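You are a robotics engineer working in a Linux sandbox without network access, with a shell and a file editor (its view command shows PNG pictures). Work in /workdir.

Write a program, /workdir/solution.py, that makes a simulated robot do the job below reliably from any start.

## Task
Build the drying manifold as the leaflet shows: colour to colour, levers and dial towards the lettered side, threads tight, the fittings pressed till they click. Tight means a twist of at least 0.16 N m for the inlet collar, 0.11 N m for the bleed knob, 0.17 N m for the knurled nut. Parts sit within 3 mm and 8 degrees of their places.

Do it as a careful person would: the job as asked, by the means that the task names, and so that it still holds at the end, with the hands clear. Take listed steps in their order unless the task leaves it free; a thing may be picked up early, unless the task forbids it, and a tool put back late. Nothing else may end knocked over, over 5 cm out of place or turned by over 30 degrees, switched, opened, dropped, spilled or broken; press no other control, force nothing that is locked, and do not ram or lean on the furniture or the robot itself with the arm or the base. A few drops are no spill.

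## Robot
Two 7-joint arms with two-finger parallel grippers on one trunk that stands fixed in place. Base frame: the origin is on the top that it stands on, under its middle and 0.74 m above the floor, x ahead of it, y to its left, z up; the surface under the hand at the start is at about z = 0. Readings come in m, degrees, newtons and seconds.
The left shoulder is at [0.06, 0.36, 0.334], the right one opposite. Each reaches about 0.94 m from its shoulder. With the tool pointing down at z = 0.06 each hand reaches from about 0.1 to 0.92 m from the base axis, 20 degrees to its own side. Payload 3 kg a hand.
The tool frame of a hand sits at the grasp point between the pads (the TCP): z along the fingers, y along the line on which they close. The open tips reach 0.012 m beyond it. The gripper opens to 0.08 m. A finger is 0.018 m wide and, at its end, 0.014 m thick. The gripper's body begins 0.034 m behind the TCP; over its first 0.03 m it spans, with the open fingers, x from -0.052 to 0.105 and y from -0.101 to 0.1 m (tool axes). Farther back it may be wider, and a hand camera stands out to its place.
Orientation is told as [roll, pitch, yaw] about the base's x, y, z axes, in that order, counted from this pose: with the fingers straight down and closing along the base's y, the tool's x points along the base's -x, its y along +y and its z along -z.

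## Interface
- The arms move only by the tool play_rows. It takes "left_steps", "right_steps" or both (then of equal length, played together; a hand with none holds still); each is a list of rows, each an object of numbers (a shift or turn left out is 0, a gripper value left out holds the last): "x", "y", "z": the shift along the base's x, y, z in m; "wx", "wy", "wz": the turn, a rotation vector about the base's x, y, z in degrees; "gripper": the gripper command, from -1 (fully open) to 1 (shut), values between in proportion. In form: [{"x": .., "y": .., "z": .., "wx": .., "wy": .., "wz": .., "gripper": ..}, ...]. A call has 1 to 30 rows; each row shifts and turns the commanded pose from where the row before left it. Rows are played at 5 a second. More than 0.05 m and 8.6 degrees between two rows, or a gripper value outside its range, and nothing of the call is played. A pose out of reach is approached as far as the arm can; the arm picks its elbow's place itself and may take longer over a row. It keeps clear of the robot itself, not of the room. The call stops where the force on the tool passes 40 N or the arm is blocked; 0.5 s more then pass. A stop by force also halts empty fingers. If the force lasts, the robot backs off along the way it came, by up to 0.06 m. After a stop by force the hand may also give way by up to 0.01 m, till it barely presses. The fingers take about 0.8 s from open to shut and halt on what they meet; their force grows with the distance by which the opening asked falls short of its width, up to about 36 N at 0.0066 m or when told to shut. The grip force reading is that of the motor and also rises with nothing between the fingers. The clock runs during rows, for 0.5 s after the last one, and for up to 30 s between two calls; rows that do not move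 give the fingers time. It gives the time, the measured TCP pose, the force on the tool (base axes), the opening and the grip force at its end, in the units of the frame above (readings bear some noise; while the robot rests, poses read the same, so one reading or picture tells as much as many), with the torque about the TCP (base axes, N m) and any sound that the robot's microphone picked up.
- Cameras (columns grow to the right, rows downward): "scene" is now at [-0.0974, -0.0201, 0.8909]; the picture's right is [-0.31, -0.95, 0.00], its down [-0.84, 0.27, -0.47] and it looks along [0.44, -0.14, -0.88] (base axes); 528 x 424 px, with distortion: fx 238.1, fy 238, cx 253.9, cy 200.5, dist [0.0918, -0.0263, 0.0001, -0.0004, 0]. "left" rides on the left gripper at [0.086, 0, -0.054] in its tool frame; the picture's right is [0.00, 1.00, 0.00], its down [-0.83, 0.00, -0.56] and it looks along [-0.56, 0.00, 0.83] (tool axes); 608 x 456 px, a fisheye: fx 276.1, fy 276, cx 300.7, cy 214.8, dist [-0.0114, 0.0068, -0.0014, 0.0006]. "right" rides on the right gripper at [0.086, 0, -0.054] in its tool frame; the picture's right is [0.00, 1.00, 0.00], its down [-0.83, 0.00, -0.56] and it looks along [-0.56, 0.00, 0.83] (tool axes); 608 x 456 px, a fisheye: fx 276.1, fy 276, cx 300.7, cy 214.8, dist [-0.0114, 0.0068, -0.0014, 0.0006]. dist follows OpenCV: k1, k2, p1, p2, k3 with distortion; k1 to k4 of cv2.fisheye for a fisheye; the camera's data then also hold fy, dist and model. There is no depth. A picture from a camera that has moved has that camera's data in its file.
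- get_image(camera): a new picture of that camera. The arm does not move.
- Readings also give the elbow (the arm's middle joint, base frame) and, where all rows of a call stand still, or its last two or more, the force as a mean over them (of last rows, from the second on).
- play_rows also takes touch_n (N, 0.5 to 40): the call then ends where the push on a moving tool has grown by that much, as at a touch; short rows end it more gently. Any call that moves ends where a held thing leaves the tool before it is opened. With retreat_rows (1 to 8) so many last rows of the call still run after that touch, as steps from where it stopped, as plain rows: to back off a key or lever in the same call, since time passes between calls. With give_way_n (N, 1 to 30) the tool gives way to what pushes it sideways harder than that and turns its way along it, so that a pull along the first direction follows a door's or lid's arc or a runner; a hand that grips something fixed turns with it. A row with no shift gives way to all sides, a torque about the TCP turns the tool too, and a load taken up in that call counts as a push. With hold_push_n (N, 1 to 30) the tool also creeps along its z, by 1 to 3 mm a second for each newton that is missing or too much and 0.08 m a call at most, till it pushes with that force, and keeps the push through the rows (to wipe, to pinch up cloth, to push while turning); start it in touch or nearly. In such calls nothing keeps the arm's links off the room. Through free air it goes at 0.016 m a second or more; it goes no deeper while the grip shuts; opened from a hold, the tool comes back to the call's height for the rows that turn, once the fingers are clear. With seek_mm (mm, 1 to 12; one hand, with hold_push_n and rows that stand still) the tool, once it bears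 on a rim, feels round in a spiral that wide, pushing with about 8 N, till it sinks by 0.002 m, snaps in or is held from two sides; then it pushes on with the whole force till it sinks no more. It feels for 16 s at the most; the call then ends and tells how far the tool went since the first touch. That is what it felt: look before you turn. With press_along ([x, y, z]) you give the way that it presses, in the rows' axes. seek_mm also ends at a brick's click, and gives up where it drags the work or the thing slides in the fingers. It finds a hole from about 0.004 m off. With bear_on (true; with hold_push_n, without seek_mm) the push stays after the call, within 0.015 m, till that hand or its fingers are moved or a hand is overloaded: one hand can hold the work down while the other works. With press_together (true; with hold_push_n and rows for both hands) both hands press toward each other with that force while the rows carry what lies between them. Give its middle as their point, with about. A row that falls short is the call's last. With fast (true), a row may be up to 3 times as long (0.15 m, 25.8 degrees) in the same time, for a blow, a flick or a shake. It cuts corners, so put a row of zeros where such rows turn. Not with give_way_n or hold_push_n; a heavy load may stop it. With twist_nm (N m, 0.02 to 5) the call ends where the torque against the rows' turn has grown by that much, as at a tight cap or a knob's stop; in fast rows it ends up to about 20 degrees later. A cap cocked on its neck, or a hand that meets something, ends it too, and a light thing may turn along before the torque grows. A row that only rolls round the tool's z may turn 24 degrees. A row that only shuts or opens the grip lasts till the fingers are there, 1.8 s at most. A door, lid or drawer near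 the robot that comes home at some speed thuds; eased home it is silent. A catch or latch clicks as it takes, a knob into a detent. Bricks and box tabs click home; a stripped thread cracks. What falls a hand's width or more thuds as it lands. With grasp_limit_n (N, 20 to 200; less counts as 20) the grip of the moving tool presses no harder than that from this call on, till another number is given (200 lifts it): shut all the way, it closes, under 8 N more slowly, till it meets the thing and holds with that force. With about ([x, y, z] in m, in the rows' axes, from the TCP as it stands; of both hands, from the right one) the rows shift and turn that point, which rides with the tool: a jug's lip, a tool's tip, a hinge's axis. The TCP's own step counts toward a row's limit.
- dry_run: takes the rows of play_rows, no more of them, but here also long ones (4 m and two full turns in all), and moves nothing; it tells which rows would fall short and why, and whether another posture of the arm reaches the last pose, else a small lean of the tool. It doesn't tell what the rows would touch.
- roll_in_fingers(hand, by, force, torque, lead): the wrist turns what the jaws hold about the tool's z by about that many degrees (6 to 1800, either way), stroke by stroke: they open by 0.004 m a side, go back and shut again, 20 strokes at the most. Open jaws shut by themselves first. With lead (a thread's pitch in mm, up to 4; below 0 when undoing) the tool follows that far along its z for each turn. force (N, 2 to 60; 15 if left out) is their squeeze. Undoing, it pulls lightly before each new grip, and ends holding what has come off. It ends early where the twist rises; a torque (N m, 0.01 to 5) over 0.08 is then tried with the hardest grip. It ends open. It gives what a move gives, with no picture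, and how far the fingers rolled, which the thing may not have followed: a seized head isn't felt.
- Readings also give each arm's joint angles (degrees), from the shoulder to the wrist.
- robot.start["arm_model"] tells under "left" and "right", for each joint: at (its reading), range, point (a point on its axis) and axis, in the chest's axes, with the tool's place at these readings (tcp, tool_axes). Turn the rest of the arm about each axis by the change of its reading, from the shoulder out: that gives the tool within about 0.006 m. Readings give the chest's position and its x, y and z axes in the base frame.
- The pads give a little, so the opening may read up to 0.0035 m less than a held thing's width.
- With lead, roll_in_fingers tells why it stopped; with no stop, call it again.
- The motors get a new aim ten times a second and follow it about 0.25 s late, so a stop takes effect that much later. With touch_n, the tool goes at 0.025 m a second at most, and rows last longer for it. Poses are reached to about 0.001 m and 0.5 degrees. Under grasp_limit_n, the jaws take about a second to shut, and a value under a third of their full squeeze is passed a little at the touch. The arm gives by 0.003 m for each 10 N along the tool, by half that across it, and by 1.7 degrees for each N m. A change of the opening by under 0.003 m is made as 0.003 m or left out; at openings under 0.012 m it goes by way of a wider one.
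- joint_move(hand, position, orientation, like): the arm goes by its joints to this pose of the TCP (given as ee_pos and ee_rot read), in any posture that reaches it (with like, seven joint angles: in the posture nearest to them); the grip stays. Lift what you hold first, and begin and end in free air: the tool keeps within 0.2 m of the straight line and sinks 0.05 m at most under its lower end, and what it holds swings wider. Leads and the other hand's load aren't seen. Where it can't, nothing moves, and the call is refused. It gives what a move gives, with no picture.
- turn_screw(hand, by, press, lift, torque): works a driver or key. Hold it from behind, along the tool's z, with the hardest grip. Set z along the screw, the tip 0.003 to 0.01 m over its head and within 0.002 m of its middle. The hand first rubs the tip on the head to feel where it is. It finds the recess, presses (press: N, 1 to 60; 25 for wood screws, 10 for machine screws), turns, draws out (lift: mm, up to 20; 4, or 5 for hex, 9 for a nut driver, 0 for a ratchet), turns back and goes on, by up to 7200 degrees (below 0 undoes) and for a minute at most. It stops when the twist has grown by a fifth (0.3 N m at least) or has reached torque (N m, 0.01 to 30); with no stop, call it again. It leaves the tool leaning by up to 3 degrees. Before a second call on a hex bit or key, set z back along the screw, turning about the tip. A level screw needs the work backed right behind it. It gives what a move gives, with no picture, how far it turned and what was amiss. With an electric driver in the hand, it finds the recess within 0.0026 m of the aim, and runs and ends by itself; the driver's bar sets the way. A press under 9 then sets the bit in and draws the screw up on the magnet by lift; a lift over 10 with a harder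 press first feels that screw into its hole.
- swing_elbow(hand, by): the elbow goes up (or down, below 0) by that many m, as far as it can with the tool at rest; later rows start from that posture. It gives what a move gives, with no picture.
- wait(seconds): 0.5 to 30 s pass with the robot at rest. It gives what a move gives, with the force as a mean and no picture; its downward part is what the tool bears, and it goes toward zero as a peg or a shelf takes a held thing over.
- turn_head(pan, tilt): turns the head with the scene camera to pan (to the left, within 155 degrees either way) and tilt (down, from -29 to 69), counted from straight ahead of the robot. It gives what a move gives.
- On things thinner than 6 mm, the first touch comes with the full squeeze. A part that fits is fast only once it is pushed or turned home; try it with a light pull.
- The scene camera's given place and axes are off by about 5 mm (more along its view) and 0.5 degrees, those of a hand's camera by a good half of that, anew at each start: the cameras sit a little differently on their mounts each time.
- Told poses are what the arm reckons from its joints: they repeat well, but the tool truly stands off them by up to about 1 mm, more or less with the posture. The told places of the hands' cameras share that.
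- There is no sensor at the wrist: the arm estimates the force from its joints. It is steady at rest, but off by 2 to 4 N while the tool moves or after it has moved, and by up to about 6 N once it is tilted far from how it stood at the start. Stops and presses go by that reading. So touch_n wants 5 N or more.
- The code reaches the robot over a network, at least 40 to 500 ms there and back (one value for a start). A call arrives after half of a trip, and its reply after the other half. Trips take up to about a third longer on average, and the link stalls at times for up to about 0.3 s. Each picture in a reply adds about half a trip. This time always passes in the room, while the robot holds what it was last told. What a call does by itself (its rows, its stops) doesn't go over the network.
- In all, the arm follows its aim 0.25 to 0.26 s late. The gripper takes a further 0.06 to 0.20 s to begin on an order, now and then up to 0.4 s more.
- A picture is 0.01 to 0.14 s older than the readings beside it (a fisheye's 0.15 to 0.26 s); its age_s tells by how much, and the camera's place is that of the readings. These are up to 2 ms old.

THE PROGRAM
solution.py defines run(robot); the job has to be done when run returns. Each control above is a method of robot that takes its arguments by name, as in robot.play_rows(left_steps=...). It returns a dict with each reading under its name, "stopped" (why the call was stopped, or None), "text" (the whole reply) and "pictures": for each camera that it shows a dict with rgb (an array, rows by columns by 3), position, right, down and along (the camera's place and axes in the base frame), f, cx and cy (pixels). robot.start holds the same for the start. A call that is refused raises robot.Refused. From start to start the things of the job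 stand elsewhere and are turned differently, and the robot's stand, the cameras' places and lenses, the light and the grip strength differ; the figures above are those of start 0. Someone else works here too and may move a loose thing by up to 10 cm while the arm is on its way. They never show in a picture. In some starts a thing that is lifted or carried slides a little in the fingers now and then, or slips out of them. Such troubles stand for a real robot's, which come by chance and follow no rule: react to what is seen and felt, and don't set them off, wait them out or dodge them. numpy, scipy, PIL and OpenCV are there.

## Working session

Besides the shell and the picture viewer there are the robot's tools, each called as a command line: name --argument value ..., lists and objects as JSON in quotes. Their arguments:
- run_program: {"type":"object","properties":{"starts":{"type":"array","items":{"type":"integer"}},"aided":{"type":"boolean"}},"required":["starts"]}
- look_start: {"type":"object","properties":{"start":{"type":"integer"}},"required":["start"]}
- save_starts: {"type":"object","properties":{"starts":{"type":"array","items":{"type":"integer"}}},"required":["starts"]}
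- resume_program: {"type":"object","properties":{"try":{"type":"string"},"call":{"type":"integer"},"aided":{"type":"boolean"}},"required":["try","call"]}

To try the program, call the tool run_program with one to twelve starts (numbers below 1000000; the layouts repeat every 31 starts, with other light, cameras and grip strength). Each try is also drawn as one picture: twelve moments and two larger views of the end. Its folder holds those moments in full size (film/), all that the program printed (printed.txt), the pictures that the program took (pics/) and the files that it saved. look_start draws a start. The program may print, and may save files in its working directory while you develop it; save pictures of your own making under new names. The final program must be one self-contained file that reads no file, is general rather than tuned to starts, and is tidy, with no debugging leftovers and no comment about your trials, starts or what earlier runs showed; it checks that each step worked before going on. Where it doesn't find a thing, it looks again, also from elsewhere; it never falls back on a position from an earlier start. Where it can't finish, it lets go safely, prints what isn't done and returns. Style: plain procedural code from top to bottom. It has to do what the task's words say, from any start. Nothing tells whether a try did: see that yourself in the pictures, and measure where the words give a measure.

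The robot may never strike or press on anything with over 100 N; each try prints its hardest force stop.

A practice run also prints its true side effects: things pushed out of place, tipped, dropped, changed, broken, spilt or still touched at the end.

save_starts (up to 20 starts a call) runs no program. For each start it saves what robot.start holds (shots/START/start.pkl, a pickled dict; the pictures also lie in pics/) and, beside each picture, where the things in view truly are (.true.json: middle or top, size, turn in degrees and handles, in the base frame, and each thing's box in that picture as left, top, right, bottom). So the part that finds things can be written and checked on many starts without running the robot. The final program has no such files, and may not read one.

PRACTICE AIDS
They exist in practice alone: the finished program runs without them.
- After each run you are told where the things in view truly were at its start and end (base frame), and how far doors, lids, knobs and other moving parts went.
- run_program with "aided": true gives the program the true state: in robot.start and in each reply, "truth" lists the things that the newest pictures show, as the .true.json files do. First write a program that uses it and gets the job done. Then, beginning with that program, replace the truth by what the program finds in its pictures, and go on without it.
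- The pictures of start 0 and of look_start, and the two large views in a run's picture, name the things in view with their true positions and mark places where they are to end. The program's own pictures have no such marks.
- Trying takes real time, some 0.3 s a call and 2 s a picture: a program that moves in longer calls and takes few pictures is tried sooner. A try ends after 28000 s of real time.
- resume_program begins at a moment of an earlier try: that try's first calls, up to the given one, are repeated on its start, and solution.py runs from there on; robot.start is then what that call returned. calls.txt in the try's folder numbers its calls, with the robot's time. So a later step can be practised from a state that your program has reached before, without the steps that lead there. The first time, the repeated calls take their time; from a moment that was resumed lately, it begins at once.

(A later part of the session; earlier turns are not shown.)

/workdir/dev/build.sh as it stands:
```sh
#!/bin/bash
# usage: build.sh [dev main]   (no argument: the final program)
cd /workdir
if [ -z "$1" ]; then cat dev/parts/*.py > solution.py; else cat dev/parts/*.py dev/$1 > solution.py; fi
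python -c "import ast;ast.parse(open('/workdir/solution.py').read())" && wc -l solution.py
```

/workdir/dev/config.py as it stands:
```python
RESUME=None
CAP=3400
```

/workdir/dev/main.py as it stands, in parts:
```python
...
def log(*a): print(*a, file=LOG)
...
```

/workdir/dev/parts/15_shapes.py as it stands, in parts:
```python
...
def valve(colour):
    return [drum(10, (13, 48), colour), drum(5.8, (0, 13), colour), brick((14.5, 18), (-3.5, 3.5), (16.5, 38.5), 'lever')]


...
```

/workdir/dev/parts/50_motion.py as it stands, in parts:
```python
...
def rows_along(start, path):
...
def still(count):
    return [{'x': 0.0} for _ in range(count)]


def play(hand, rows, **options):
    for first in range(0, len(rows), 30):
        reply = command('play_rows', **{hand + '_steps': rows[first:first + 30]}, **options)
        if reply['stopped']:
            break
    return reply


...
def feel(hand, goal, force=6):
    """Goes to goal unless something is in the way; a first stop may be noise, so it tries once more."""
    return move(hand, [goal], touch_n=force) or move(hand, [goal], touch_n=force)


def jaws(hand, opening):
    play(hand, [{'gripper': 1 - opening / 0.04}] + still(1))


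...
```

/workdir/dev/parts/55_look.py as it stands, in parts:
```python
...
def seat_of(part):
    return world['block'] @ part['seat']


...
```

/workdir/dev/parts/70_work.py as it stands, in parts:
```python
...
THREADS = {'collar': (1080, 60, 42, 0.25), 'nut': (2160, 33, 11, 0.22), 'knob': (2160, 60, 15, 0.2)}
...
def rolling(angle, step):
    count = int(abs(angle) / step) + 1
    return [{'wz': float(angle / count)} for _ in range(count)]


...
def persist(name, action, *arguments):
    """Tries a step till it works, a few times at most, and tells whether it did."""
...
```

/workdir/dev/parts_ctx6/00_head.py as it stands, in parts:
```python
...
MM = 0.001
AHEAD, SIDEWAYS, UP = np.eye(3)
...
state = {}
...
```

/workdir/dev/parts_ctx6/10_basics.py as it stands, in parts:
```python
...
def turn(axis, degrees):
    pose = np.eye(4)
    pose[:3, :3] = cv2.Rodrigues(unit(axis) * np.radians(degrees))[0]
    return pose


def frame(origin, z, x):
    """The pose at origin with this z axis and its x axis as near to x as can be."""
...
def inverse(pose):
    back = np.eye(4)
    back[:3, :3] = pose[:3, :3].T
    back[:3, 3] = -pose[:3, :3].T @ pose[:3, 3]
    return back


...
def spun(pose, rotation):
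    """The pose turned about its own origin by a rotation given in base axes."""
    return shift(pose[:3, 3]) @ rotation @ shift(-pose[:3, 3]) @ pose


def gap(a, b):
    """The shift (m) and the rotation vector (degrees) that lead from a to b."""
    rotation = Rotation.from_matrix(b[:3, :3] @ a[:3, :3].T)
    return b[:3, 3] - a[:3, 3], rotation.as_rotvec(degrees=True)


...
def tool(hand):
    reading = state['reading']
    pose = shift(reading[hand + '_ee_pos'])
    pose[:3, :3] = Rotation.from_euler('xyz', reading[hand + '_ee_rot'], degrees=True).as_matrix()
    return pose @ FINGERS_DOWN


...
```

run_program --starts '[0,1,2,3,4,5,7,8,9,10]' --aided true

```text
start 0: the program ran to its end; ended at 3187 s after 1480 calls; force stops 0; side effects: none; picture: runs/021_start0/film.png
truly, at the start (base frame, m): manifold block middle [0.405, -0.18, 0.04], turned -90.0 degrees; pleated filter middle [0.548, 0.116, 0.021], turned -157.0 degrees; hanging eye middle [0.263, -0.113, 0.037], turned -69.0 degrees; inlet collar middle [0.473, 0.105, 0.034], turned -90.0 degrees; knurled nut middle [0.173, -0.135, 0.013], turned -90.0 degrees; knurled nut middle [0.221, -0.283, 0.019], turned 31.0 degrees; bleed knob middle [0.338, -0.474, 0.026], turned -90.0 degrees; pressure gauge middle [0.435, -0.488, 0.018], turned 25.0 degrees; blanking stopper middle [0.29, 0.033, 0.019], turned -121.0 degrees; blanking stopper middle [0.446, 0.006, 0.019], turned 9.0 degrees; red valve middle [0.254, 0.128, 0.017], turned 49.0 degrees; blue valve middle [0.389, 0.11, 0.036], turned -90.0 degrees; yellow valve middle [0.285, -0.021, 0.017], turned -15.0 degrees; green valve middle [0.544, 0.075, 0.012], turned 155.0 degrees; red hose tail middle [0.467, -0.366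, 0.017], turned 93.0 degrees; blue hose tail middle [0.499, -0.214, 0.017], turned 173.0 degrees
truly, at the end (base frame, m): manifold block middle [0.405, -0.179, 0.04], turned -90.0 degrees; hanging eye middle [0.434, -0.171, 0.077], turned -90.0 degrees; inlet collar middle [0.434, -0.067, 0.074], turned -94.0 degrees; knurled nut middle [0.247, -0.084, 0.022], turned -8.0 degrees; knurled nut middle [0.434, -0.129, 0.064], turned -82.0 degrees; bleed knob middle [0.432, -0.305, 0.05], turned -69.0 degrees; pressure gauge middle [0.433, -0.257, 0.069], turned -91.0 degrees; blanking stopper middle [0.367, -0.155, 0.05], turned -161.0 degrees; blanking stopper middle [0.367, -0.251, 0.05], turned -52.0 degrees; red valve middle [0.364, -0.058, 0.06], turned -92.0 degrees; blue valve middle [0.364, -0.107, 0.06], turned -88.0 degrees; yellow valve middle [0.363, -0.202, 0.06], turned -90.0 degrees; green valve middle [0.363, -0.297, 0.06], turned -119.0 degrees; red hose tail middle [0.369, -0.058, 0.094], turned -102.0 degrees; blue hose tail middle [0.368, -0.107, 0.094], turned -100.0 degrees; yellow hose tail middle [0.368, -0.202, 0.094], turned -99.0 degrees
nut: the fingers did not close on it
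nut: the fingers did not close on it
nut: the fingers did not close on it
nut: it cannot be looked at
nut: it cannot be looked at
nut: no hand can get at it
nut: no hand can get at it
gauge: the fingers met something
Not done: nut

start 1: the program ran to its end; ended at 3945 s after 1800 calls; force stops 1, the hardest at 40 N; side effects: none; picture: runs/021_start1/film.png
truly, at the start (base frame, m): manifold block middle [0.405, 0.02, 0.04], turned -90.0 degrees; pleated filter middle [0.478, 0.225, 0.03], turned -90.0 degrees; hanging eye middle [0.26, -0.054, 0.037], turned 177.0 degrees; inlet collar middle [0.55, 0.305, 0.03], turned -94.0 degrees; knurled nut middle [0.192, -0.196, 0.019], turned -31.0 degrees; knurled nut middle [0.139, -0.099, 0.01], turned 159.0 degrees; bleed knob middle [0.496, -0.226, 0.022], turned 118.0 degrees; pressure gauge middle [0.42, -0.274, 0.042], turned -170.0 degrees; blanking stopper middle [0.295, 0.212, 0.019], turned -126.0 degrees; blanking stopper middle [0.436, 0.206, 0.019], turned -82.0 degrees; red valve middle [0.308, 0.013, 0.017], turned 24.0 degrees; blue valve middle [0.389, 0.31, 0.036], turned -90.0 degrees; yellow valve middle [0.268, 0.12, 0.017], turned 109.0 degrees; green valve middle [0.501, 0.043, 0.017], turned -109.0 degrees; red hose tail middle [0.44, -0.181, 0.017], turned 167.0 degrees; blue hose tail middle [0.338, -0.308, 0.009], turned 178.0 degrees
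truly, at the end (base frame, m): manifold block middle [0.404, 0.02, 0.04], turned -90.0 degrees; pleated filter middle [0.434, 0.132, 0.054], turned -91.0 degrees; hanging eye middle [0.433, 0.029, 0.077], turned 90.0 degrees; inlet collar middle [0.433, 0.132, 0.074], turned -68.0 degrees; knurled nut middle [0.432, -0.014, 0.064], turned -109.0 degrees; knurled nut middle [0.433, 0.07, 0.064], turned 50.0 degrees; bleed knob middle [0.432, -0.106, 0.05], turned 121.0 degrees; pressure gauge middle [0.432, -0.058, 0.069], turned -90.0 degrees; blanking stopper middle [0.366, 0.044, 0.05], turned 58.0 degrees; blanking stopper middle [0.366, -0.052, 0.05], turned -105.0 degrees; red valve middle [0.363, 0.14, 0.06], turned -85.0 degrees; blue valve middle [0.363, 0.092, 0.06], turned -88.0 degrees; yellow valve middle [0.362, -0.004, 0.06], turned -90.0 degrees; green valve middle [0.5, 0.042, 0.017], turned -107.0 degrees; red hose tail middle [0.367, 0.14, 0.094], turned -94.0 degrees; blue hose tail middle [0.368, 0.092, 0.094], turned -60.0 degrees
stopper: it has not clicked
green valve: it is no longer there
green valve: the fingers met something
green valve: the fingers met something
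green valve: the fingers met something
green valve: no hand can get at it
green valve: no hand can get at it
green valve: no hand can get at it
green tail: it has not clicked
green tail: not found
green tail: not found
green tail: not found
green tail: not found

start 2: the program ran to its end; ended at 2166 s after 1084 calls; force stops 0; side effects: none; picture: runs/021_start2/film.png
truly, at the start (base frame, m): manifold block middle [0.405, -0.18, 0.04], turned -90.0 degrees; pleated filter middle [0.477, 0.013, 0.03], turned -128.0 degrees; hanging eye middle [0.258, -0.18, 0.037], turned -90.0 degrees; inlet collar middle [0.473, 0.105, 0.034], turned -90.0 degrees; knurled nut middle [0.213, -0.139, 0.019], turned 103.0 degrees; knurled nut middle [0.115, -0.171, 0.01], turned -141.0 degrees; bleed knob middle [0.497, -0.431, 0.022], turned 111.0 degrees; pressure gauge middle [0.44, -0.42, 0.018], turned 41.0 degrees; blanking stopper middle [0.299, -0.079, 0.019], turned -59.0 degrees; blanking stopper middle [0.56, 0.05, 0.014], turned -9.0 degrees; red valve middle [0.313, -0.196, 0.017], turned 52.0 degrees; blue valve middle [0.597, 0.121, 0.008], turned -144.0 degrees; yellow valve middle [0.226, 0.081, 0.017], turned -156.0 degrees; green valve middle [0.389, 0.006, 0.036], turned -90.0 degrees; red hose tail middle [0.426, -0.491, 0.017], turned -171.0 degrees; blue hose tail middle [0.504, -0.327, 0.017], turned 130.0 degrees
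truly, at the end (base frame, m): manifold block middle [0.405, -0.179, 0.04], turned -90.0 degrees; hanging eye middle [0.433, -0.17, 0.077], turned -90.0 degrees; inlet collar middle [0.433, -0.067, 0.074], turned -89.0 degrees; knurled nut middle [0.433, -0.129, 0.064], turned -2.0 degrees; knurled nut middle [0.432, -0.213, 0.064], turned 101.0 degrees; bleed knob middle [0.432, -0.305, 0.05], turned 118.0 degrees; pressure gauge middle [0.432, -0.257, 0.069], turned -90.0 degrees; blanking stopper middle [0.367, -0.155, 0.05], turned 80.0 degrees; blanking stopper middle [0.366, -0.251, 0.05], turned -170.0 degrees; red valve middle [0.363, -0.059, 0.06], turned -91.0 degrees; blue valve middle [0.363, -0.107, 0.06], turned -93.0 degrees; yellow valve middle [0.362, -0.203, 0.06], turned -89.0 degrees; green valve middle [0.362, -0.299, 0.06], turned -90.0 degrees; red hose tail middle [0.367, -0.059, 0.094], turned -81.0 degrees; blue hose tail middle [0.368, -0.107, 0.094], turned -92.0 degrees; yellow hose tail middle [0.366, -0.202, 0.094], turned -80.0 degrees
The manifold is built.

start 3: the program ran to its end; ended at 2613 s after 1347 calls; force stops 2, the hardest at 40 N; side effects: none; picture: runs/021_start3/film.png
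truly, at the start (base frame, m): manifold block middle [0.405, -0.18, 0.04], turned -90.0 degrees; pleated filter middle [0.45, 0.03, 0.03], turned 149.0 degrees; hanging eye middle [0.267, -0.129, 0.037], turned 55.0 degrees; inlet collar middle [0.473, 0.105, 0.034], turned -90.0 degrees; knurled nut middle [0.235, -0.221, 0.019], turned -174.0 degrees; knurled nut middle [0.195, -0.136, 0.019], turned -118.0 degrees; bleed knob middle [0.338, -0.474, 0.026], turned -90.0 degrees; pressure gauge middle [0.493, -0.407, 0.018], turned 36.0 degrees; blanking stopper middle [0.237, 0.122, 0.019], turned 151.0 degrees; blanking stopper middle [0.557, 0.062, 0.01], turned 72.0 degrees; red valve middle [0.295, 0.015, 0.017], turned -39.0 degrees; blue valve middle [0.389, 0.11, 0.036], turned -90.0 degrees; yellow valve middle [0.313, -0.233, 0.017], turned -89.0 degrees; green valve middle [0.389, 0.006, 0.036], turned -90.0 degrees; red hose tail middle [0.393, -0.474, 0.035], turned -90.0 degrees; blue hose tail middle [0.468, -0.352, 0.018], turned 160.0 degrees
truly, at the end (base frame, m): manifold block middle [0.405, -0.18, 0.04], turned -90.0 degrees; hanging eye middle [0.434, -0.173, 0.077], turned -90.0 degrees; inlet collar middle [0.434, -0.068, 0.074], turned -86.0 degrees; knurled nut middle [0.433, -0.214, 0.064], turned 0.0 degrees; knurled nut middle [0.433, -0.13, 0.064], turned -166.0 degrees; bleed knob middle [0.433, -0.306, 0.05], turned -86.0 degrees; pressure gauge middle [0.433, -0.258, 0.069], turned -90.0 degrees; blanking stopper middle [0.367, -0.252, 0.05], turned -79.0 degrees; blanking stopper middle [0.367, -0.156, 0.05], turned -35.0 degrees; red valve middle [0.364, -0.06, 0.06], turned -89.0 degrees; blue valve middle [0.363, -0.108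, 0.06], turned -87.0 degrees; yellow valve middle [0.363, -0.204, 0.06], turned -89.0 degrees; green valve middle [0.363, -0.3, 0.06], turned -90.0 degrees; red hose tail middle [0.369, -0.06, 0.094], turned -98.0 degrees; blue hose tail middle [0.367, -0.107, 0.094], turned -56.0 degrees; yellow hose tail middle [0.368, -0.203, 0.094], turned -118.0 degrees
knob: it is not tight
stopper: it has not clicked
The manifold is built.

start 4: the program ran to its end; ended at 4144 s after 1711 calls; force stops 0; side effects: manifold leaflet on the floor; picture: runs/021_start4/film.png
truly, at the start (base frame, m): manifold block middle [0.405, -0.18, 0.04], turned -90.0 degrees; pleated filter middle [0.441, 0.01, 0.03], turned -104.0 degrees; hanging eye middle [0.258, -0.18, 0.037], turned -90.0 degrees; inlet collar middle [0.569, 0.105, 0.025], turned -115.0 degrees; knurled nut middle [0.174, -0.113, 0.013], turned -102.0 degrees; knurled nut middle [0.189, -0.241, 0.019], turned 150.0 degrees; bleed knob middle [0.338, -0.474, 0.026], turned -90.0 degrees; pressure gauge middle [0.393, -0.422, 0.045], turned -90.0 degrees; blanking stopper middle [0.24, 0.088, 0.019], turned -123.0 degrees; blanking stopper middle [0.425, 0.097, 0.019], turned -88.0 degrees; red valve middle [0.312, -0.1, 0.017], turned 20.0 degrees; blue valve middle [0.495, -0.056, 0.017], turned 151.0 degrees; yellow valve middle [0.282, -0.019, 0.017], turned 14.0 degrees; green valve middle [0.497, 0.018, 0.017], turned 69.0 degrees; red hose tail middle [0.502, -0.246, 0.018], turned 115.0 degrees; blue hose tail middle [0.463, -0.466, 0.018], turned -27.0 degrees
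truly, at the end (base frame, m): manifold block middle [0.406, -0.18, 0.04], turned -90.0 degrees; pleated filter middle [0.434, -0.068, 0.054], turned -12.0 degrees; hanging eye middle [0.26, -0.181, 0.037], turned -90.0 degrees; inlet collar middle [0.434, -0.068, 0.074], turned -86.0 degrees; knurled nut middle [0.433, -0.214, 0.064], turned 24.0 degrees; knurled nut middle [0.434, -0.13, 0.064], turned -113.0 degrees; bleed knob middle [0.433, -0.306, 0.05], turned -77.0 degrees; pressure gauge middle [0.433, -0.258, 0.069], turned -90.0 degrees; blanking stopper middle [0.231, -0.001, 0.019], turned -120.0 degrees; blanking stopper middle [0.426, 0.097, 0.019], turned -176.0 degrees; red valve middle [0.315, -0.101, 0.017], turned 22.0 degrees; blue valve middle [0.236, -0.082, 0.017], turned -119.0 degrees; yellow valve middle [0.285, -0.02, 0.017], turned 16.0 degrees; green valve middle [0.274, 0.045, 0.017], turned 28.0 degrees; red hose tail middle [0.5, -0.246, 0.018], turned 174.0 degrees; blue hose tail middle [0.464, -0.47, 0.018], turned -115.0 degrees
blue valve: it is no longer there
blue valve: no hand can get at it
blue valve: no hand can get at it
blue valve: no hand can get at it
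filter: it is no longer there
eye: not found
eye: not found
eye: not found
eye: not found
eye: no hand can get at it
eye: not found
eye: it cannot be looked at
knob: it is not tight

start 5: the program ran to its end; ended at 2555 s after 1293 calls; force stops 1, the hardest at 40 N; side effects: none; picture: runs/021_start5/film.png
truly, at the start (base frame, m): manifold block middle [0.405, -0.18, 0.04], turned -90.0 degrees; pleated filter middle [0.453, 0.024, 0.03], turned 139.0 degrees; hanging eye middle [0.258, -0.18, 0.037], turned -90.0 degrees; inlet collar middle [0.473, 0.105, 0.034], turned -90.0 degrees; knurled nut middle [0.156, -0.094, 0.01], turned -105.0 degrees; knurled nut middle [0.212, -0.223, 0.019], turned 143.0 degrees; bleed knob middle [0.338, -0.474, 0.026], turned -90.0 degrees; pressure gauge middle [0.49, -0.45, 0.018], turned 104.0 degrees; blanking stopper middle [0.308, -0.051, 0.019], turned 31.0 degrees; blanking stopper middle [0.503, -0.171, 0.019], turned 99.0 degrees; red valve middle [0.314, -0.242, 0.017], turned -97.0 degrees; blue valve middle [0.58, 0.089, 0.008], turned -166.0 degrees; yellow valve middle [0.256, 0.076, 0.017], turned -157.0 degrees; green valve middle [0.389, 0.006, 0.036], turned -90.0 degrees; red hose tail middle [0.502, -0.225, 0.017], turned 143.0 degrees; blue hose tail middle [0.509, -0.358, 0.017], turned 92.0 degrees
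truly, at the end (base frame, m): manifold block middle [0.404, -0.18, 0.04], turned -90.0 degrees; hanging eye middle [0.433, -0.172, 0.077], turned -90.0 degrees; inlet collar middle [0.432, -0.068, 0.074], turned -83.0 degrees; knurled nut middle [0.432, -0.214, 0.064], turned 86.0 degrees; knurled nut middle [0.432, -0.13, 0.064], turned 35.0 degrees; bleed knob middle [0.432, -0.306, 0.05], turned -90.0 degrees; pressure gauge middle [0.432, -0.258, 0.069], turned -90.0 degrees; blanking stopper middle [0.366, -0.156, 0.05], turned 80.0 degrees; blanking stopper middle [0.503, -0.171, 0.019], turned 99.0 degrees; red valve middle [0.362, -0.06, 0.061], turned -91.0 degrees; blue valve middle [0.362, -0.107, 0.06], turned -92.0 degrees; yellow valve middle [0.362, -0.204, 0.06], turned -89.0 degrees; green valve middle [0.362, -0.3, 0.06], turned -92.0 degrees; red hose tail middle [0.367, -0.06, 0.095], turned 101.0 degrees; blue hose tail middle [0.366, -0.106, 0.094], turned 8.0 degrees; yellow hose tail middle [0.366, -0.204, 0.094], turned -91.0 degrees
stopper: it is no longer there
stopper: the fingers met something
stopper: the fingers met something
stopper: the fingers met something
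stopper: no hand can get at it
stopper: no hand can get at it
stopper: no hand can get at it
blue tail: it is no longer there
Not done: stopper

start 7: the program ran to its end; ended at 2357 s after 1214 calls; force stops 2, the hardest at 40 N; side effects: none; picture: runs/021_start7/film.png
truly, at the start (base frame, m): manifold block middle [0.405, -0.18, 0.04], turned -90.0 degrees; pleated filter middle [0.444, 0.032, 0.03], turned -98.0 degrees; hanging eye middle [0.272, -0.244, 0.037], turned 178.0 degrees; inlet collar middle [0.473, 0.105, 0.034], turned -90.0 degrees; knurled nut middle [0.204, -0.133, 0.019], turned 70.0 degrees; knurled nut middle [0.246, -0.188, 0.019], turned 134.0 degrees; bleed knob middle [0.469, -0.398, 0.022], turned 80.0 degrees; pressure gauge middle [0.433, -0.419, 0.018], turned -175.0 degrees; blanking stopper middle [0.232, 0.116, 0.019], turned -77.0 degrees; blanking stopper middle [0.506, -0.044, 0.019], turned 11.0 degrees; red valve middle [0.294, 0.087, 0.018], turned -42.0 degrees; blue valve middle [0.389, 0.11, 0.036], turned -90.0 degrees; yellow valve middle [0.281, -0.012, 0.017], turned 149.0 degrees; green valve middle [0.603, 0.072, 0.008], turned -173.0 degrees; red hose tail middle [0.447, -0.489, 0.018], turned -112.0 degrees; blue hose tail middle [0.338, -0.37, 0.035], turned -90.0 degrees
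truly, at the end (base frame, m): manifold block middle [0.402, -0.177, 0.04], turned -90.0 degrees; hanging eye middle [0.431, -0.169, 0.077], turned 90.0 degrees; inlet collar middle [0.43, -0.065, 0.074], turned -82.0 degrees; knurled nut middle [0.43, -0.127, 0.064], turned -86.0 degrees; knurled nut middle [0.43, -0.211, 0.064], turned 23.0 degrees; bleed knob middle [0.43, -0.303, 0.05], turned 73.0 degrees; pressure gauge middle [0.43, -0.255, 0.069], turned -90.0 degrees; blanking stopper middle [0.364, -0.153, 0.05], turned -135.0 degrees; blanking stopper middle [0.364, -0.249, 0.05], turned -104.0 degrees; red valve middle [0.361, -0.057, 0.06], turned -89.0 degrees; blue valve middle [0.361, -0.105, 0.06], turned -90.0 degrees; yellow valve middle [0.36, -0.201, 0.06], turned -88.0 degrees; green valve middle [0.36, -0.296, 0.06], turned -90.0 degrees; red hose tail middle [0.365, -0.056, 0.094], turned -103.0 degrees; blue hose tail middle [0.366, -0.104, 0.094], turned -88.0 degrees; yellow hose tail middle [0.365, -0.2, 0.094], turned -80.0 degrees
nut: stopped on the way
green valve: the other hand did not close on it
The manifold is built.

start 8: the program ran to its end; ended at 2868 s after 1300 calls; force stops 0; side effects: none; picture: runs/021_start8/film.png
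truly, at the start (base frame, m): manifold block middle [0.405, -0.18, 0.04], turned -90.0 degrees; pleated filter middle [0.578, 0.106, 0.021], turned 57.0 degrees; hanging eye middle [0.258, -0.122, 0.037], turned -77.0 degrees; inlet collar middle [0.441, 0.108, 0.034], turned -7.0 degrees; knurled nut middle [0.122, -0.215, 0.01], turned 137.0 degrees; knurled nut middle [0.216, -0.361, 0.019], turned -2.0 degrees; bleed knob middle [0.338, -0.474, 0.026], turned -90.0 degrees; pressure gauge middle [0.457, -0.447, 0.018], turned -145.0 degrees; blanking stopper middle [0.315, -0.124, 0.019], turned -91.0 degrees; blanking stopper middle [0.494, 0.019, 0.019], turned -124.0 degrees; red valve middle [0.285, 0.054, 0.017], turned 165.0 degrees; blue valve middle [0.433, 0.04, 0.017], turned 6.0 degrees; yellow valve middle [0.229, 0.051, 0.017], turned -174.0 degrees; green valve middle [0.389, 0.006, 0.036], turned -90.0 degrees; red hose tail middle [0.441, -0.388, 0.018], turned 87.0 degrees; blue hose tail middle [0.338, -0.37, 0.035], turned -90.0 degrees
truly, at the end (base frame, m): manifold block middle [0.403, -0.178, 0.04], turned -91.0 degrees; hanging eye middle [0.432, -0.17, 0.077], turned -91.0 degrees; inlet collar middle [0.432, -0.067, 0.074], turned -9.0 degrees; knurled nut middle [0.432, -0.129, 0.064], turned 24.0 degrees; knurled nut middle [0.431, -0.213, 0.064], turned 67.0 degrees; bleed knob middle [0.43, -0.305, 0.05], turned 43.0 degrees; pressure gauge middle [0.431, -0.257, 0.069], turned -90.0 degrees; blanking stopper middle [0.365, -0.25, 0.05], turned -103.0 degrees; blanking stopper middle [0.366, -0.154, 0.05], turned 77.0 degrees; red valve middle [0.363, -0.058, 0.06], turned -89.0 degrees; blue valve middle [0.362, -0.106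, 0.06], turned -90.0 degrees; yellow valve middle [0.361, -0.202, 0.06], turned -91.0 degrees; green valve middle [0.36, -0.298, 0.06], turned -91.0 degrees; red hose tail middle [0.367, -0.058, 0.094], turned -124.0 degrees; blue hose tail middle [0.367, -0.106, 0.094], turned -91.0 degrees; yellow hose tail middle [0.365, -0.202, 0.094], turned -57.0 degrees
nut: it is not tight
knob: it is no longer there
stopper: it has not clicked
The manifold is built.

start 9: the program ran to its end; ended at 2137 s after 1047 calls; force stops 0; side effects: none; picture: runs/021_start9/film.png
truly, at the start (base frame, m): manifold block middle [0.405, -0.18, 0.04], turned -90.0 degrees; pleated filter middle [0.478, 0.025, 0.03], turned -90.0 degrees; hanging eye middle [0.27, -0.16, 0.037], turned 58.0 degrees; inlet collar middle [0.473, 0.105, 0.034], turned -90.0 degrees; knurled nut middle [0.223, -0.257, 0.019], turned -29.0 degrees; knurled nut middle [0.141, -0.196, 0.01], turned -178.0 degrees; bleed knob middle [0.484, -0.457, 0.022], turned -163.0 degrees; pressure gauge middle [0.393, -0.422, 0.045], turned -90.0 degrees; blanking stopper middle [0.214, 0.067, 0.019], turned 35.0 degrees; blanking stopper middle [0.393, 0.058, 0.026], turned -90.0 degrees; red valve middle [0.277, -0.08, 0.017], turned -24.0 degrees; blue valve middle [0.389, 0.11, 0.036], turned -90.0 degrees; yellow valve middle [0.229, 0.154, 0.008], turned 92.0 degrees; green valve middle [0.506, -0.123, 0.017], turned 86.0 degrees; red hose tail middle [0.445, -0.437, 0.017], turned -174.0 degrees; blue hose tail middle [0.441, -0.369, 0.017], turned -149.0 degrees
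truly, at the end (base frame, m): manifold block middle [0.405, -0.177, 0.04], turned -90.0 degrees; hanging eye middle [0.434, -0.169, 0.077], turned 90.0 degrees; inlet collar middle [0.433, -0.065, 0.074], turned -96.0 degrees; knurled nut middle [0.433, -0.211, 0.064], turned -151.0 degrees; knurled nut middle [0.433, -0.127, 0.064], turned 69.0 degrees; bleed knob middle [0.433, -0.303, 0.05], turned -159.0 degrees; pressure gauge middle [0.433, -0.255, 0.069], turned -90.0 degrees; blanking stopper middle [0.367, -0.153, 0.05], turned -98.0 degrees; blanking stopper middle [0.367, -0.249, 0.05], turned -45.0 degrees; red valve middle [0.363, -0.057, 0.06], turned -91.0 degrees; blue valve middle [0.363, -0.105, 0.06], turned -87.0 degrees; yellow valve middle [0.363, -0.201, 0.06], turned -91.0 degrees; green valve middle [0.364, -0.297, 0.06], turned -89.0 degrees; red hose tail middle [0.367, -0.057, 0.094], turned 77.0 degrees; blue hose tail middle [0.368, -0.105, 0.094], turned -77.0 degrees; yellow hose tail middle [0.367, -0.201, 0.094], turned -80.0 degrees
green valve: it does not face the lettered side
The manifold is built.

start 10: the program ran to its end; ended at 3860 s after 1591 calls; force stops 0; side effects: none; picture: runs/021_start10/film.png
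truly, at the start (base frame, m): manifold block middle [0.405, -0.18, 0.04], turned -90.0 degrees; pleated filter middle [0.462, 0.016, 0.03], turned 31.0 degrees; hanging eye middle [0.295, -0.246, 0.037], turned -97.0 degrees; inlet collar middle [0.473, 0.105, 0.034], turned -90.0 degrees; knurled nut middle [0.228, -0.053, 0.019], turned 111.0 degrees; knurled nut middle [0.21, -0.386, 0.019], turned -115.0 degrees; bleed knob middle [0.335, -0.546, 0.013], turned -167.0 degrees; pressure gauge middle [0.438, -0.385, 0.018], turned -16.0 degrees; blanking stopper middle [0.262, 0.001, 0.019], turned 86.0 degrees; blanking stopper middle [0.545, 0.125, 0.01], turned 130.0 degrees; red valve middle [0.304, -0.002, 0.033], turned 111.0 degrees; blue valve middle [0.441, 0.059, 0.017], turned 83.0 degrees; yellow valve middle [0.274, 0.118, 0.017], turned 126.0 degrees; green valve middle [0.495, -0.184, 0.017], turned -148.0 degrees; red hose tail middle [0.442, -0.442, 0.017], turned -167.0 degrees; blue hose tail middle [0.338, -0.37, 0.035], turned -90.0 degrees
truly, at the end (base frame, m): manifold block middle [0.405, -0.179, 0.04], turned -90.0 degrees; pleated filter middle [0.434, -0.066, 0.054], turned -2.0 degrees; hanging eye middle [0.433, -0.172, 0.077], turned -90.0 degrees; inlet collar middle [0.434, -0.067, 0.074], turned -87.0 degrees; knurled nut middle [0.433, -0.129, 0.064], turned 15.0 degrees; knurled nut middle [0.433, -0.213, 0.064], turned 65.0 degrees; bleed knob middle [0.432, -0.305, 0.05], turned 78.0 degrees; pressure gauge middle [0.433, -0.257, 0.069], turned -90.0 degrees; blanking stopper middle [0.367, -0.25, 0.05], turned -100.0 degrees; blanking stopper middle [0.367, -0.154, 0.05], turned -77.0 degrees; red valve middle [0.362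, -0.059, 0.066], turned -92.0 degrees; blue valve middle [0.443, 0.058, 0.017], turned 80.0 degrees; yellow valve middle [0.278, 0.12, 0.017], turned 130.0 degrees; green valve middle [0.301, -0.053, 0.017], turned 116.0 degrees; red hose tail middle [0.232, 0.051, 0.018], turned -119.0 degrees; blue hose tail middle [0.339, -0.37, 0.035], turned -90.0 degrees
knob: it is not tight
stopper: it has not clicked
red valve: it has not clicked
red valve: it is no longer there
red valve: not found
red valve: the fingers did not close on it
red valve: not found
```

```bash
cd /workdir
for s in 0 1 2 3 4 5 7 8 9 10; do echo -n "$s: "; tail -2 runs/021_start$s/log.txt | tr '\n' ' '; echo; done; python dev/lg.py 021_start3 | grep -B12 -A14 "knob: it is not" | cut -c1-230;  python dev/lg.py 021_start3 | grep -B12 -A12 "stopper: it has not" | cut -c1-170
```

```text
0: cpu 206 == end call 1480 t 3187 real 2784 
1: cpu 435 == end call 1800 t 3945 real 3403 
2: cpu 96 == end call 1084 t 2166 real 2123 
3: cpu 118 == end call 1347 t 2613 real 2458 
4: cpu 707 == end call 1711 t 4144 real 3400 
5: cpu 140 == end call 1293 t 2555 real 2427 
7: cpu 105 == end call 1214 t 2357 real 2295 
8: cpu 118 == end call 1300 t 2868 real 2668 
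9: cpu 95 == end call 1047 t 2137 real 2128 
10: cpu 486 == end call 1591 t 3860 real 3411 
 confirm knob pic62 n2 0.80 at [235.8 -30.3 20.9] tilt 0 err [-0.2 -0.3 -1.1] tt 0
 take knob left top w26 o40 cost 0.0 lean 0
 taken pic63 w24.8
 regard after pic64 0.20 at [433. -305.1 118.] tilt 0 err [-0. -0.1 -1.] tt 0
 #538 l row 1: 40N p[433.2 -306.2 72.5] f[-1.4, 2.0, -0.9] w24.8
 #539 l hp7 p[433. -306.8 70.8] f[-0.8, 3.5, 6.4] w24.8
 entered rise 8.0
 #540 l hp4, give_way_n: 4 p[433. -306.8 70.8] f[0.3, 1.2, 3.3] w24.8
   tw 64 64T4 64 64T4 64T4 63 66T3 64 62 64 63T6 64T3 65T3
 screwed False rolled 710
 release rise 0.0
 inspect pic65 0.40 rise 4.4 at [432.5 -305.5 54.5] tilt 0 err [-0.5 1.5 -1.5] tt 0
!! knob: it is not tight
== mount 5 knob call 575 t 1169 real 1415
 inspect pic67 0.73 rise 3.5 at [431.4 -305.7 53.6] tilt 0 err [-1.6 1.3 -2.4] tt 0
 regain knob askew 0.0 clicked False
 take knob left top w26 o35 cost 0.0 lean 0
 #583 joint_move r hand: right, position: [0.33, -0.68, 0.33], orientation: [0, 0, -30], like: [-20.0, -25.0, -28.0, 142.0, -13.0, 61.0, -9.0] p[330.1 -680.2 330.2] f[0.1, -1.5, -1.0] w79.6
 taken pic68 w24.8
 #592 l row 4: touch p[433.9 -307.1 65.9] f[0.6, 1.3, 1.9] w24.8
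 #593 l hp4, give_way_n: 4 p[433.9 -307.1 65.9] f[0.2, 1.2, 4.4] w24.8
   tw 64T4 65 63 63 63 64 63 64T6 65 64 64 64 64 64T3 64T3 64 64T6 63T3 64T3
 screwed True rolled 2186
 release rise -0.3
 inspect pic69 0.47 rise -1.4 at [433.5 -305.9 48.7] tilt 0 err [0.5 1.1 -1.3] tt 0
== mount 6 gauge call 636 t 1300 real 1544
 #638 joint_move l hand: left, position: [0.33, 0.68, 0.33], orientation: [0, 0, 30], like: [-20.0, -25.0, -28.0, 142.0, -13.0, 61.0, -9.0] p[330.4 679.9 329.5] f[-0.1, 0.4, 1.5] w34.6
 handed w19.1
 regard after pic91 0.32 at [367.7 -157.8 119.7] tilt 0 err [0.7 -0.8 -2.3] tt 2
 #793 r row 1: touch p[368. -157.1 71.7] f[0.1, -1.8, -0.7] w18.7
 #794 r hp7 p[367.7 -157.2 63.3] f[1.6, -1.8, -1.4] w18.7
 #795 r hp7 p[367.9 -157. 62.1] f[-1.8, -5.3, 6.6] w18.7
 entered rise -1.0
 #796 r hp26, give_way_n: 4 row 3: 40N p[368.2 -156.9 62.3] f[-2.1, -0.7, 0.3] w18.7
 #797 r hp30, give_way_n: 4 p[368.2 -157.1 61.4] f[-3.2, -3.3, 29.9] w18.7
 #798 r hp30, give_way_n: 4 p[368.2 -157.1 61.4] f[-3.0, -3.5, 29.7] w18.7
 #799 r hp4, give_way_n: 4 p[367.9 -157.4 62.] f[1.1, 0.8, 4.2] w18.7
 release rise -1.1
 inspect pic92 0.40 rise -0.8 at [366.9 -156.8 49.2] tilt 0 err [-0.1 0.2 -1.8] tt 0
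!! stopper: it has not clicked
== mount 7 stopper call 806 t 1631 real 1754
 inspect pic94 0.56 rise -0.5 at [366.6 -156.8 49.5] tilt 0 err [-0.4 0.2 -1.5] tt 0
 regain stopper askew 0.0 clicked False
 take stopper right top w20 o29 cost 0.0 lean 0
 taken pic95 w18.7
 regard after pic96 0.32 at [367.3 -157.4 120.1] tilt 0 err [-0.7 -0.4 -0.9] tt 1
 #827 r row 3: touch, heard: snap p[366.4 -157.1 61.7] f[-0.7, -0.7, -3.1] w18.7
 #828 r hp7 p[366.4 -157.1 61.6] f[-3.2, -1.3, 5.5] w18.7
 entered rise -0.6
 #829 r hp4, give_way_n: 4 p[366.4 -157.1 61.6] f[-2.3, -0.7, 2.8] w18.7
 release rise -0.6
 inspect pic97 0.45 rise -1.5 at [367. -156.7 48.5] tilt 0 err [-0. 0.3 -1.5] tt 0
```

```bash
cd /workdir; python dev/lg.py 021_start3 -t | awk '/mount 5 knob/,/mount 6 gauge/' | grep twist | sed 's/twist_nm: 0.2//; s/: the torque[^[]*p\[/ p[/' | cut -c1-110; echo; python dev/lg.py 021_start3 -t | grep -m2 "torque" | cut -c1-400; for s in 0 1 2 3 4 5 7 8 9 10; do python dev/lg.py 021_start$s | awk '/^== mount/{k=$4} /^   tw/{l=$0} /screwed/{gsub(/ [0-9][0-9]/," .",l); gsub(/ /,"",l); print k, l, $2, $4}' | tr '\n' '|' ; echo; done
```

```text
 #544 l  p[432.3 -306.7 63.5] f[-2.9, 5.6, 1.5] m0.13 w24.8
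 #546 l  row 4 p[431.8 -306.8 64.4] f[0.1, -0.2, 0.5] m0.15 w25.2
 #548 l  p[432.8 -307.1 63.9] f[1.2, 0.8, 1.4] m0.14 w24.8
 #550 l  row 4 p[432.9 -307.1 63.6] f[-0.7, 0.7, 1.7] m0.21 w24.8
 #552 l  row 4 p[432.9 -307.1 63.6] f[-0.1, 0.4, 1.9] m0.37 w24.8
 #554 l  p[433.1 -307.1 63.4] f[1.5, 0.7, -1.8] m0.29 w24.8
 #556 l  row 3 p[433. -307. 65.6] f[0.9, 2.0, 0.7] m0.05 w24.8
 #558 l  p[433.3 -307.2 63.7] f[0.1, 1.8, 4.8] m0.15 w25.2
 #560 l  p[432.7 -307.1 62.1] f[2.2, -2.4, -1.2] m0.2 w24.8
 #562 l  p[432.4 -306.8 64.4] f[-0.7, 3.1, 3.8] m0.19 w24.8
 #564 l  row 6 p[432.7 -307.2 63.1] f[1.3, -1.1, 2.2] m0.45 w25.2
 #566 l  row 3 p[432.5 -307. 63.8] f[0.2, -1.1, 0.4] m0.15 w24.8
 #568 l  row 3 p[432.7 -307.2 64.6] f[1.1, -1.0, 1.5] m0.19 w24.8
 #597 l  row 4 p[431.9 -307.3 64.5] f[1.4, 1.4, 0.9] m0.16 w24.8
 #599 l  p[432.3 -307.2 64.6] f[-2.5, -0.6, 0.9] m0.21 w24.8
 #601 l  p[433. -307.2 63.] f[-1.5, -1.6, 2.9] m0.22 w24.8
 #603 l  p[433.2 -307.2 63.4] f[0.3, -2.7, 1.3] m0.28 w24.8
 #605 l  p[433.9 -308.2 63.1] f[2.5, -5.3, 1.1] m0.2 w24.8
 #607 l  p[433.3 -307.3 63.9] f[1.0, -2.8, 1.1] m0.17 w24.8
 #609 l  p[433.4 -307.5 63.4] f[0.7, -4.3, 1.9] m0.15 w24.8
 #611 l  row 6 p[433.7 -308.1 63.5] f[-0.5, 0.0, 1.3] m0.21 w24.8
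 #613 l  p[433.7 -307.2 64.6] f[0.1, 0.6, 1.4] m0.21 w24.8
 #615 l  p[433.8 -307.8 63.6] f[1.6, -2.5, 1.3] m0.03 w24.8
 #617 l  p[433.7 -308. 63.8] f[2.5, -4.2, 1.2] m0.15 w24.8
 #619 l  p[433.3 -307.3 64.4] f[1.6, -3.6, 1.7] m0.2 w24.8
 #621 l  p[433.2 -307.3 64.2] f[-4.5, 3.2, 2.5] m-0.03 w24.8
 #623 l  row 3 p[433.3 -307.3 64.3] f[0.8, -0.4, 1.3] m0.09 w24.8
 #625 l  row 3 p[433.7 -306.9 63.8] f[0.8, 0.2, 1.0] m0.23 w24.5
 #627 l  p[433.4 -307.2 63.8] f[0.9, 0.2, 1.3] m0.15 w24.8
 #629 l  row 6 p[433.8 -307.5 63.7] f[0.5, 0.3, 2.1] m0.27 w24.5
 #631 l  row 3 p[434. -306.8 63.1] f[0.1, -0.3, 2.1] m0.17 w24.8
 #633 l  row 3 p[433.9 -306.8 63.7] f[-0.8, -0.6, 1.5] m0.24 w24.5

 #199 l twist_nm: 0.25 row 4: the torque grew by the amount asked p[434.3 -68.5 103.2] f[1.9, 0.4, 0.9] m0.22 w33.1
 #201 l twist_nm: 0.25 row 4: the torque grew by the amount asked p[433.3 -68.2 102.9] f[1.1, -0.1, 1.5] m0.18 w33.1
collar tw.1.1.2.1.1.2.1T4.3.3T3.3.2.4T6.3T6.3T3 True 1103|nut tw...T3.......T3.........T3..........T3...T3......T2.T2.T3 True 2195|knob tw...T6.........T6..T3......T6...T4.T6.T3 True 2177|
collar tw.1.1.2T3.2.2.2.2.2.2.2.2T4.3T3.3T3 True 1095|nut tw.................................T3.T4.T6 True 2188|nut tw..............................T3....T3.T11.T2 True 2219|knob tw....T6...............T6.T3.T4 True 2172|
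collar tw.1.2.1.1.2.2.1.2.1T6.3T2.3T2 True 1089|nut tw..................................T2.T4.T5 True 2199|nut tw..................................T2.T11.T2 True 2205|knob tw........T6.....T6.......T5.T11.T2 True 2174|
collar tw.2.3T4.3T4.2.3.4T3.4.2.2T4.3.2.3.3.3T3.3.3T3.3.3T3.3T9.3T8 True 1098|nut tw..T3....T3.........T3.......T3............T3....T2.T7.T2 True 2186|nut tw.......................T2..........T3..T3.T3..T3.T9..T2.T2.T2 True 2236|knob tw..T4..T4.T4..T3....T6.T3.T3 False 710|knob tw.T4.......T6......T3.T3..T6.T3.T3 True 2186|
collar tw.3.3.3.4.3.3.3.4.3T6.3T2.3T2 True 1089|nut tw.................T3......T3...........T3.T9.T6 True 2163|nut tw.......................T3..T3..T3.T10........T3.T3.T2 True 2181|knob tw.T4.....T3......T5.T9.T6 False 1064|knob tw..T6..T3.......T6..T3.T3.T3 True 2172|
collar tw.1.1.1.1.2.1.1.1.1T6.3T13.4T2 True 1090|nut tw...........T3.........T3..T3..........T3.....T2.T2.T3 True 2202|nut tw..T3..........................T3.......T3.T3.T3 True 2204|knob tw..T3.......T4..........T4....T3.T7.T2 True 2196|
collar tw.2.3.2.4.4.3.3.3.3T6.3T12.3T2 True 1095|nut tw..................................T2.T3.T3 True 2193|nut tw.................................T3.T5.T5 True 2188|knob tw......T3.T3..T3...........T3..T4...T5.T3.T3 True 2167|
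collar tw.2.2.2.3.2.4.3.3.3T6.3T3.3T4 True 1080|nut tw..................................T3.T4.T4 True 2211|nut tw....T3...T3.T4....T3..................T2.T13.T7 False 1730|nut tw.....T3....T3...T3.T13.T3 True 2348|knob tw.T6......T3.....T4.T11...T5.T9.....T6.T4...T3..T4.T5.T9 True 2162|
collar tw.2.2.4.2.4.2.3.2.2T6.4T2.3T3 True 1082|nut tw..................................T2.T2.T2 True 2197|nut tw....T3...............................T3.T3.T2 True 2230|knob tw.................T6..T6.T4.T4 True 2155|
collar tw.2.3.2T6.3.2.3T3.3.2.3.2.3.2T4.2T4.3T3 True 1093|nut tw............................T3......T3.T7.T7 True 2209|nut tw...T3.T7............T3....................T2.T4.T3 True 2176|knob tw.T6..T6..............T4.T8.T3 False 1799|knob tw.T4.T13....T3.T3.T12 True 2187|
```

```bash
cd /workdir; cp dev/exp_body.py dev/exp_pinch.py; cat > dev/exp_body.py <<'E'
def body_(k, P, robot):
    p = P[{9: 5, 2: 5, 3: 1, 7: 1, 8: 3, 1: 3}[k]]
    def screw2(part):
        hand, wide = part['hand'], part['width'] + 8 * MM
        turns, half, level, twist = THREADS[part['kind']]
        axis = np.r_[(tool(hand) @ part['hold'])[:2, 3], seat_of(part)[2, 3] + (level + 12) * MM]
        middle = frame(axis, -UP, tool(hand)[:3, 0]); jaws(hand, wide); feel(hand, middle, 8)
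        part['hold'] = inverse(tool(hand)) @ frame(axis - UP * (level + 12) * MM, UP, (tool(hand) @ part['hold'])[:3, 0])
        M = lambda: state['reading'][hand + '_moment'][2]; A = lambda: gap(middle, tool(hand))[1][2]
        n = 0
        while part['rolled'] < turns + 200 + 300 * (part['kind'] == 'nut'):
            play(hand, [{'gripper': 1 - wide / 0.04}] + rolling(half - A(), 23) + [{'gripper': 1.0}])
            st = play(hand, rolling(-2 * half, 23), twist_nm=0.3)['stopped']; part['rolled'] += max(half - A(), 20); n += 1
            if n % 3 == 0 or part['rolled'] > turns - 150:
                out = []
                for by in (4, 10):
                    play(hand, [{'gripper': 1 - wide / 0.04}] + rows_along(tool(hand), [spun(middle, turn(UP, by / 2))]) + [{'gripper': 1.0}] + still(3)); m0, a0 = M(), A()
                    play(hand, rolling(-by, 1.01) + still(4)); m1, a1 = M(), A(); f = state['reading'][hand + '_ft_force']
                    play(hand, [{'gripper': 1 - wide / 0.04}] + still(3)); m2, a2 = M(), A(); part['rolled'] += by
                    out.append(f"by{by} m {m0:.2f} {m1:.2f} {m2:.2f} a {a1 - a0:.1f} {a2 - a1:.1f} f{np.hypot(*f[:2]):.0f}")
                log('TEST', part['kind'], f"{part['rolled']:.0f}", 'T' if st else '.', *out)
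        return True
    globals()['screw'] = screw2
    persist('m', mount, p)
body_(k, P, robot)
E
printf "RESUME=None\nCAP=600\n" > dev/config.py; dev/build.sh exp1.py
```

```text
1748 solution.py
```

run_program --starts '[9,3,8]' --aided true

```text
start 9: the program ran to its end; ended at 375 s after 158 calls; force stops 1, the hardest at 40 N; side effects: none; picture: runs/022_start9/film.png
truly, at the start (base frame, m): manifold block middle [0.405, -0.18, 0.04], turned -90.0 degrees; pleated filter middle [0.478, 0.025, 0.03], turned -90.0 degrees; hanging eye middle [0.27, -0.16, 0.037], turned 58.0 degrees; inlet collar middle [0.473, 0.105, 0.034], turned -90.0 degrees; knurled nut middle [0.223, -0.257, 0.019], turned -29.0 degrees; knurled nut middle [0.141, -0.196, 0.01], turned -178.0 degrees; bleed knob middle [0.484, -0.457, 0.022], turned -163.0 degrees; pressure gauge middle [0.393, -0.422, 0.045], turned -90.0 degrees; blanking stopper middle [0.214, 0.067, 0.019], turned 35.0 degrees; blanking stopper middle [0.393, 0.058, 0.026], turned -90.0 degrees; red valve middle [0.277, -0.08, 0.017], turned -24.0 degrees; blue valve middle [0.389, 0.11, 0.036], turned -90.0 degrees; yellow valve middle [0.229, 0.154, 0.008], turned 92.0 degrees; green valve middle [0.506, -0.123, 0.017], turned 86.0 degrees; red hose tail middle [0.445, -0.437, 0.017], turned -174.0 degrees; blue hose tail middle [0.441, -0.369, 0.017], turned -149.0 degrees
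truly, at the end (base frame, m): manifold block middle [0.405, -0.179, 0.04], turned -90.0 degrees; pleated filter middle [0.479, 0.026, 0.03], turned -90.0 degrees; hanging eye middle [0.271, -0.16, 0.037], turned 58.0 degrees; inlet collar middle [0.474, 0.105, 0.034], turned -90.0 degrees; knurled nut middle [0.224, -0.257, 0.019], turned -29.0 degrees; knurled nut middle [0.141, -0.196, 0.01], turned -178.0 degrees; bleed knob middle [0.432, -0.305, 0.05], turned -158.0 degrees; pressure gauge middle [0.395, -0.422, 0.045], turned -90.0 degrees; blanking stopper middle [0.215, 0.067, 0.019], turned 35.0 degrees; blanking stopper middle [0.394, 0.058, 0.026], turned -90.0 degrees; red valve middle [0.278, -0.08, 0.017], turned -22.0 degrees; blue valve middle [0.389, 0.11, 0.036], turned -90.0 degrees; yellow valve middle [0.229, 0.154, 0.008], turned 92.0 degrees; green valve middle [0.508, -0.122, 0.017], turned 87.0 degrees; red hose tail middle [0.446, -0.437, 0.018], turned -174.0 degrees; blue hose tail middle [0.442, -0.369, 0.018], turned -149.0 degrees

start 3: the program ran to its end; ended at 272 s after 124 calls; force stops 0; side effects: none; picture: runs/022_start3/film.png
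truly, at the start (base frame, m): manifold block middle [0.405, -0.18, 0.04], turned -90.0 degrees; pleated filter middle [0.45, 0.03, 0.03], turned 149.0 degrees; hanging eye middle [0.267, -0.129, 0.037], turned 55.0 degrees; inlet collar middle [0.473, 0.105, 0.034], turned -90.0 degrees; knurled nut middle [0.235, -0.221, 0.019], turned -174.0 degrees; knurled nut middle [0.195, -0.136, 0.019], turned -118.0 degrees; bleed knob middle [0.338, -0.474, 0.026], turned -90.0 degrees; pressure gauge middle [0.493, -0.407, 0.018], turned 36.0 degrees; blanking stopper middle [0.237, 0.122, 0.019], turned 151.0 degrees; blanking stopper middle [0.557, 0.062, 0.01], turned 72.0 degrees; red valve middle [0.295, 0.015, 0.017], turned -39.0 degrees; blue valve middle [0.389, 0.11, 0.036], turned -90.0 degrees; yellow valve middle [0.313, -0.233, 0.017], turned -89.0 degrees; green valve middle [0.389, 0.006, 0.036], turned -90.0 degrees; red hose tail middle [0.393, -0.474, 0.035], turned -90.0 degrees; blue hose tail middle [0.468, -0.352, 0.018], turned 160.0 degrees
truly, at the end (base frame, m): manifold block middle [0.406, -0.18, 0.04], turned -91.0 degrees; pleated filter middle [0.45, 0.029, 0.03], turned 149.0 degrees; hanging eye middle [0.267, -0.13, 0.037], turned 55.0 degrees; inlet collar middle [0.435, -0.068, 0.074], turned -81.0 degrees; knurled nut middle [0.235, -0.222, 0.019], turned -174.0 degrees; knurled nut middle [0.195, -0.137, 0.019], turned -118.0 degrees; bleed knob middle [0.338, -0.475, 0.026], turned -90.0 degrees; pressure gauge middle [0.494, -0.408, 0.018], turned 36.0 degrees; blanking stopper middle [0.237, 0.12, 0.019], turned -126.0 degrees; blanking stopper middle [0.557, 0.062, 0.01], turned 72.0 degrees; red valve middle [0.296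, 0.015, 0.017], turned -39.0 degrees; blue valve middle [0.39, 0.109, 0.036], turned -90.0 degrees; yellow valve middle [0.313, -0.235, 0.017], turned -88.0 degrees; green valve middle [0.389, 0.005, 0.036], turned -90.0 degrees; red hose tail middle [0.393, -0.475, 0.035], turned -90.0 degrees; blue hose tail middle [0.468, -0.349, 0.018], turned 89.0 degrees

start 8: the program ran to its end; ended at 629 s after 265 calls; force stops 0; side effects: none; picture: runs/022_start8/film.png
truly, at the start (base frame, m): manifold block middle [0.405, -0.18, 0.04], turned -90.0 degrees; pleated filter middle [0.578, 0.106, 0.021], turned 57.0 degrees; hanging eye middle [0.258, -0.122, 0.037], turned -77.0 degrees; inlet collar middle [0.441, 0.108, 0.034], turned -7.0 degrees; knurled nut middle [0.122, -0.215, 0.01], turned 137.0 degrees; knurled nut middle [0.216, -0.361, 0.019], turned -2.0 degrees; bleed knob middle [0.338, -0.474, 0.026], turned -90.0 degrees; pressure gauge middle [0.457, -0.447, 0.018], turned -145.0 degrees; blanking stopper middle [0.315, -0.124, 0.019], turned -91.0 degrees; blanking stopper middle [0.494, 0.019, 0.019], turned -124.0 degrees; red valve middle [0.285, 0.054, 0.017], turned 165.0 degrees; blue valve middle [0.433, 0.04, 0.017], turned 6.0 degrees; yellow valve middle [0.229, 0.051, 0.017], turned -174.0 degrees; green valve middle [0.389, 0.006, 0.036], turned -90.0 degrees; red hose tail middle [0.441, -0.388, 0.018], turned 87.0 degrees; blue hose tail middle [0.338, -0.37, 0.035], turned -90.0 degrees
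truly, at the end (base frame, m): manifold block middle [0.405, -0.179, 0.04], turned -90.0 degrees; pleated filter middle [0.578, 0.106, 0.021], turned 57.0 degrees; hanging eye middle [0.26, -0.122, 0.037], turned -77.0 degrees; inlet collar middle [0.443, 0.108, 0.034], turned -7.0 degrees; knurled nut middle [0.433, -0.129, 0.064], turned -162.0 degrees; knurled nut middle [0.217, -0.361, 0.019], turned -2.0 degrees; bleed knob middle [0.339, -0.474, 0.026], turned -90.0 degrees; pressure gauge middle [0.458, -0.447, 0.018], turned -146.0 degrees; blanking stopper middle [0.315, -0.124, 0.019], turned -177.0 degrees; blanking stopper middle [0.494, 0.02, 0.019], turned 151.0 degrees; red valve middle [0.287, 0.055, 0.017], turned 167.0 degrees; blue valve middle [0.436, 0.04, 0.017], turned 7.0 degrees; yellow valve middle [0.23, 0.052, 0.017], turned -172.0 degrees; green valve middle [0.391, 0.006, 0.036], turned -90.0 degrees; red hose tail middle [0.439, -0.385, 0.018], turned 134.0 degrees; yellow hose tail middle [0.505, -0.41, 0.018], turned 94.0 degrees
```

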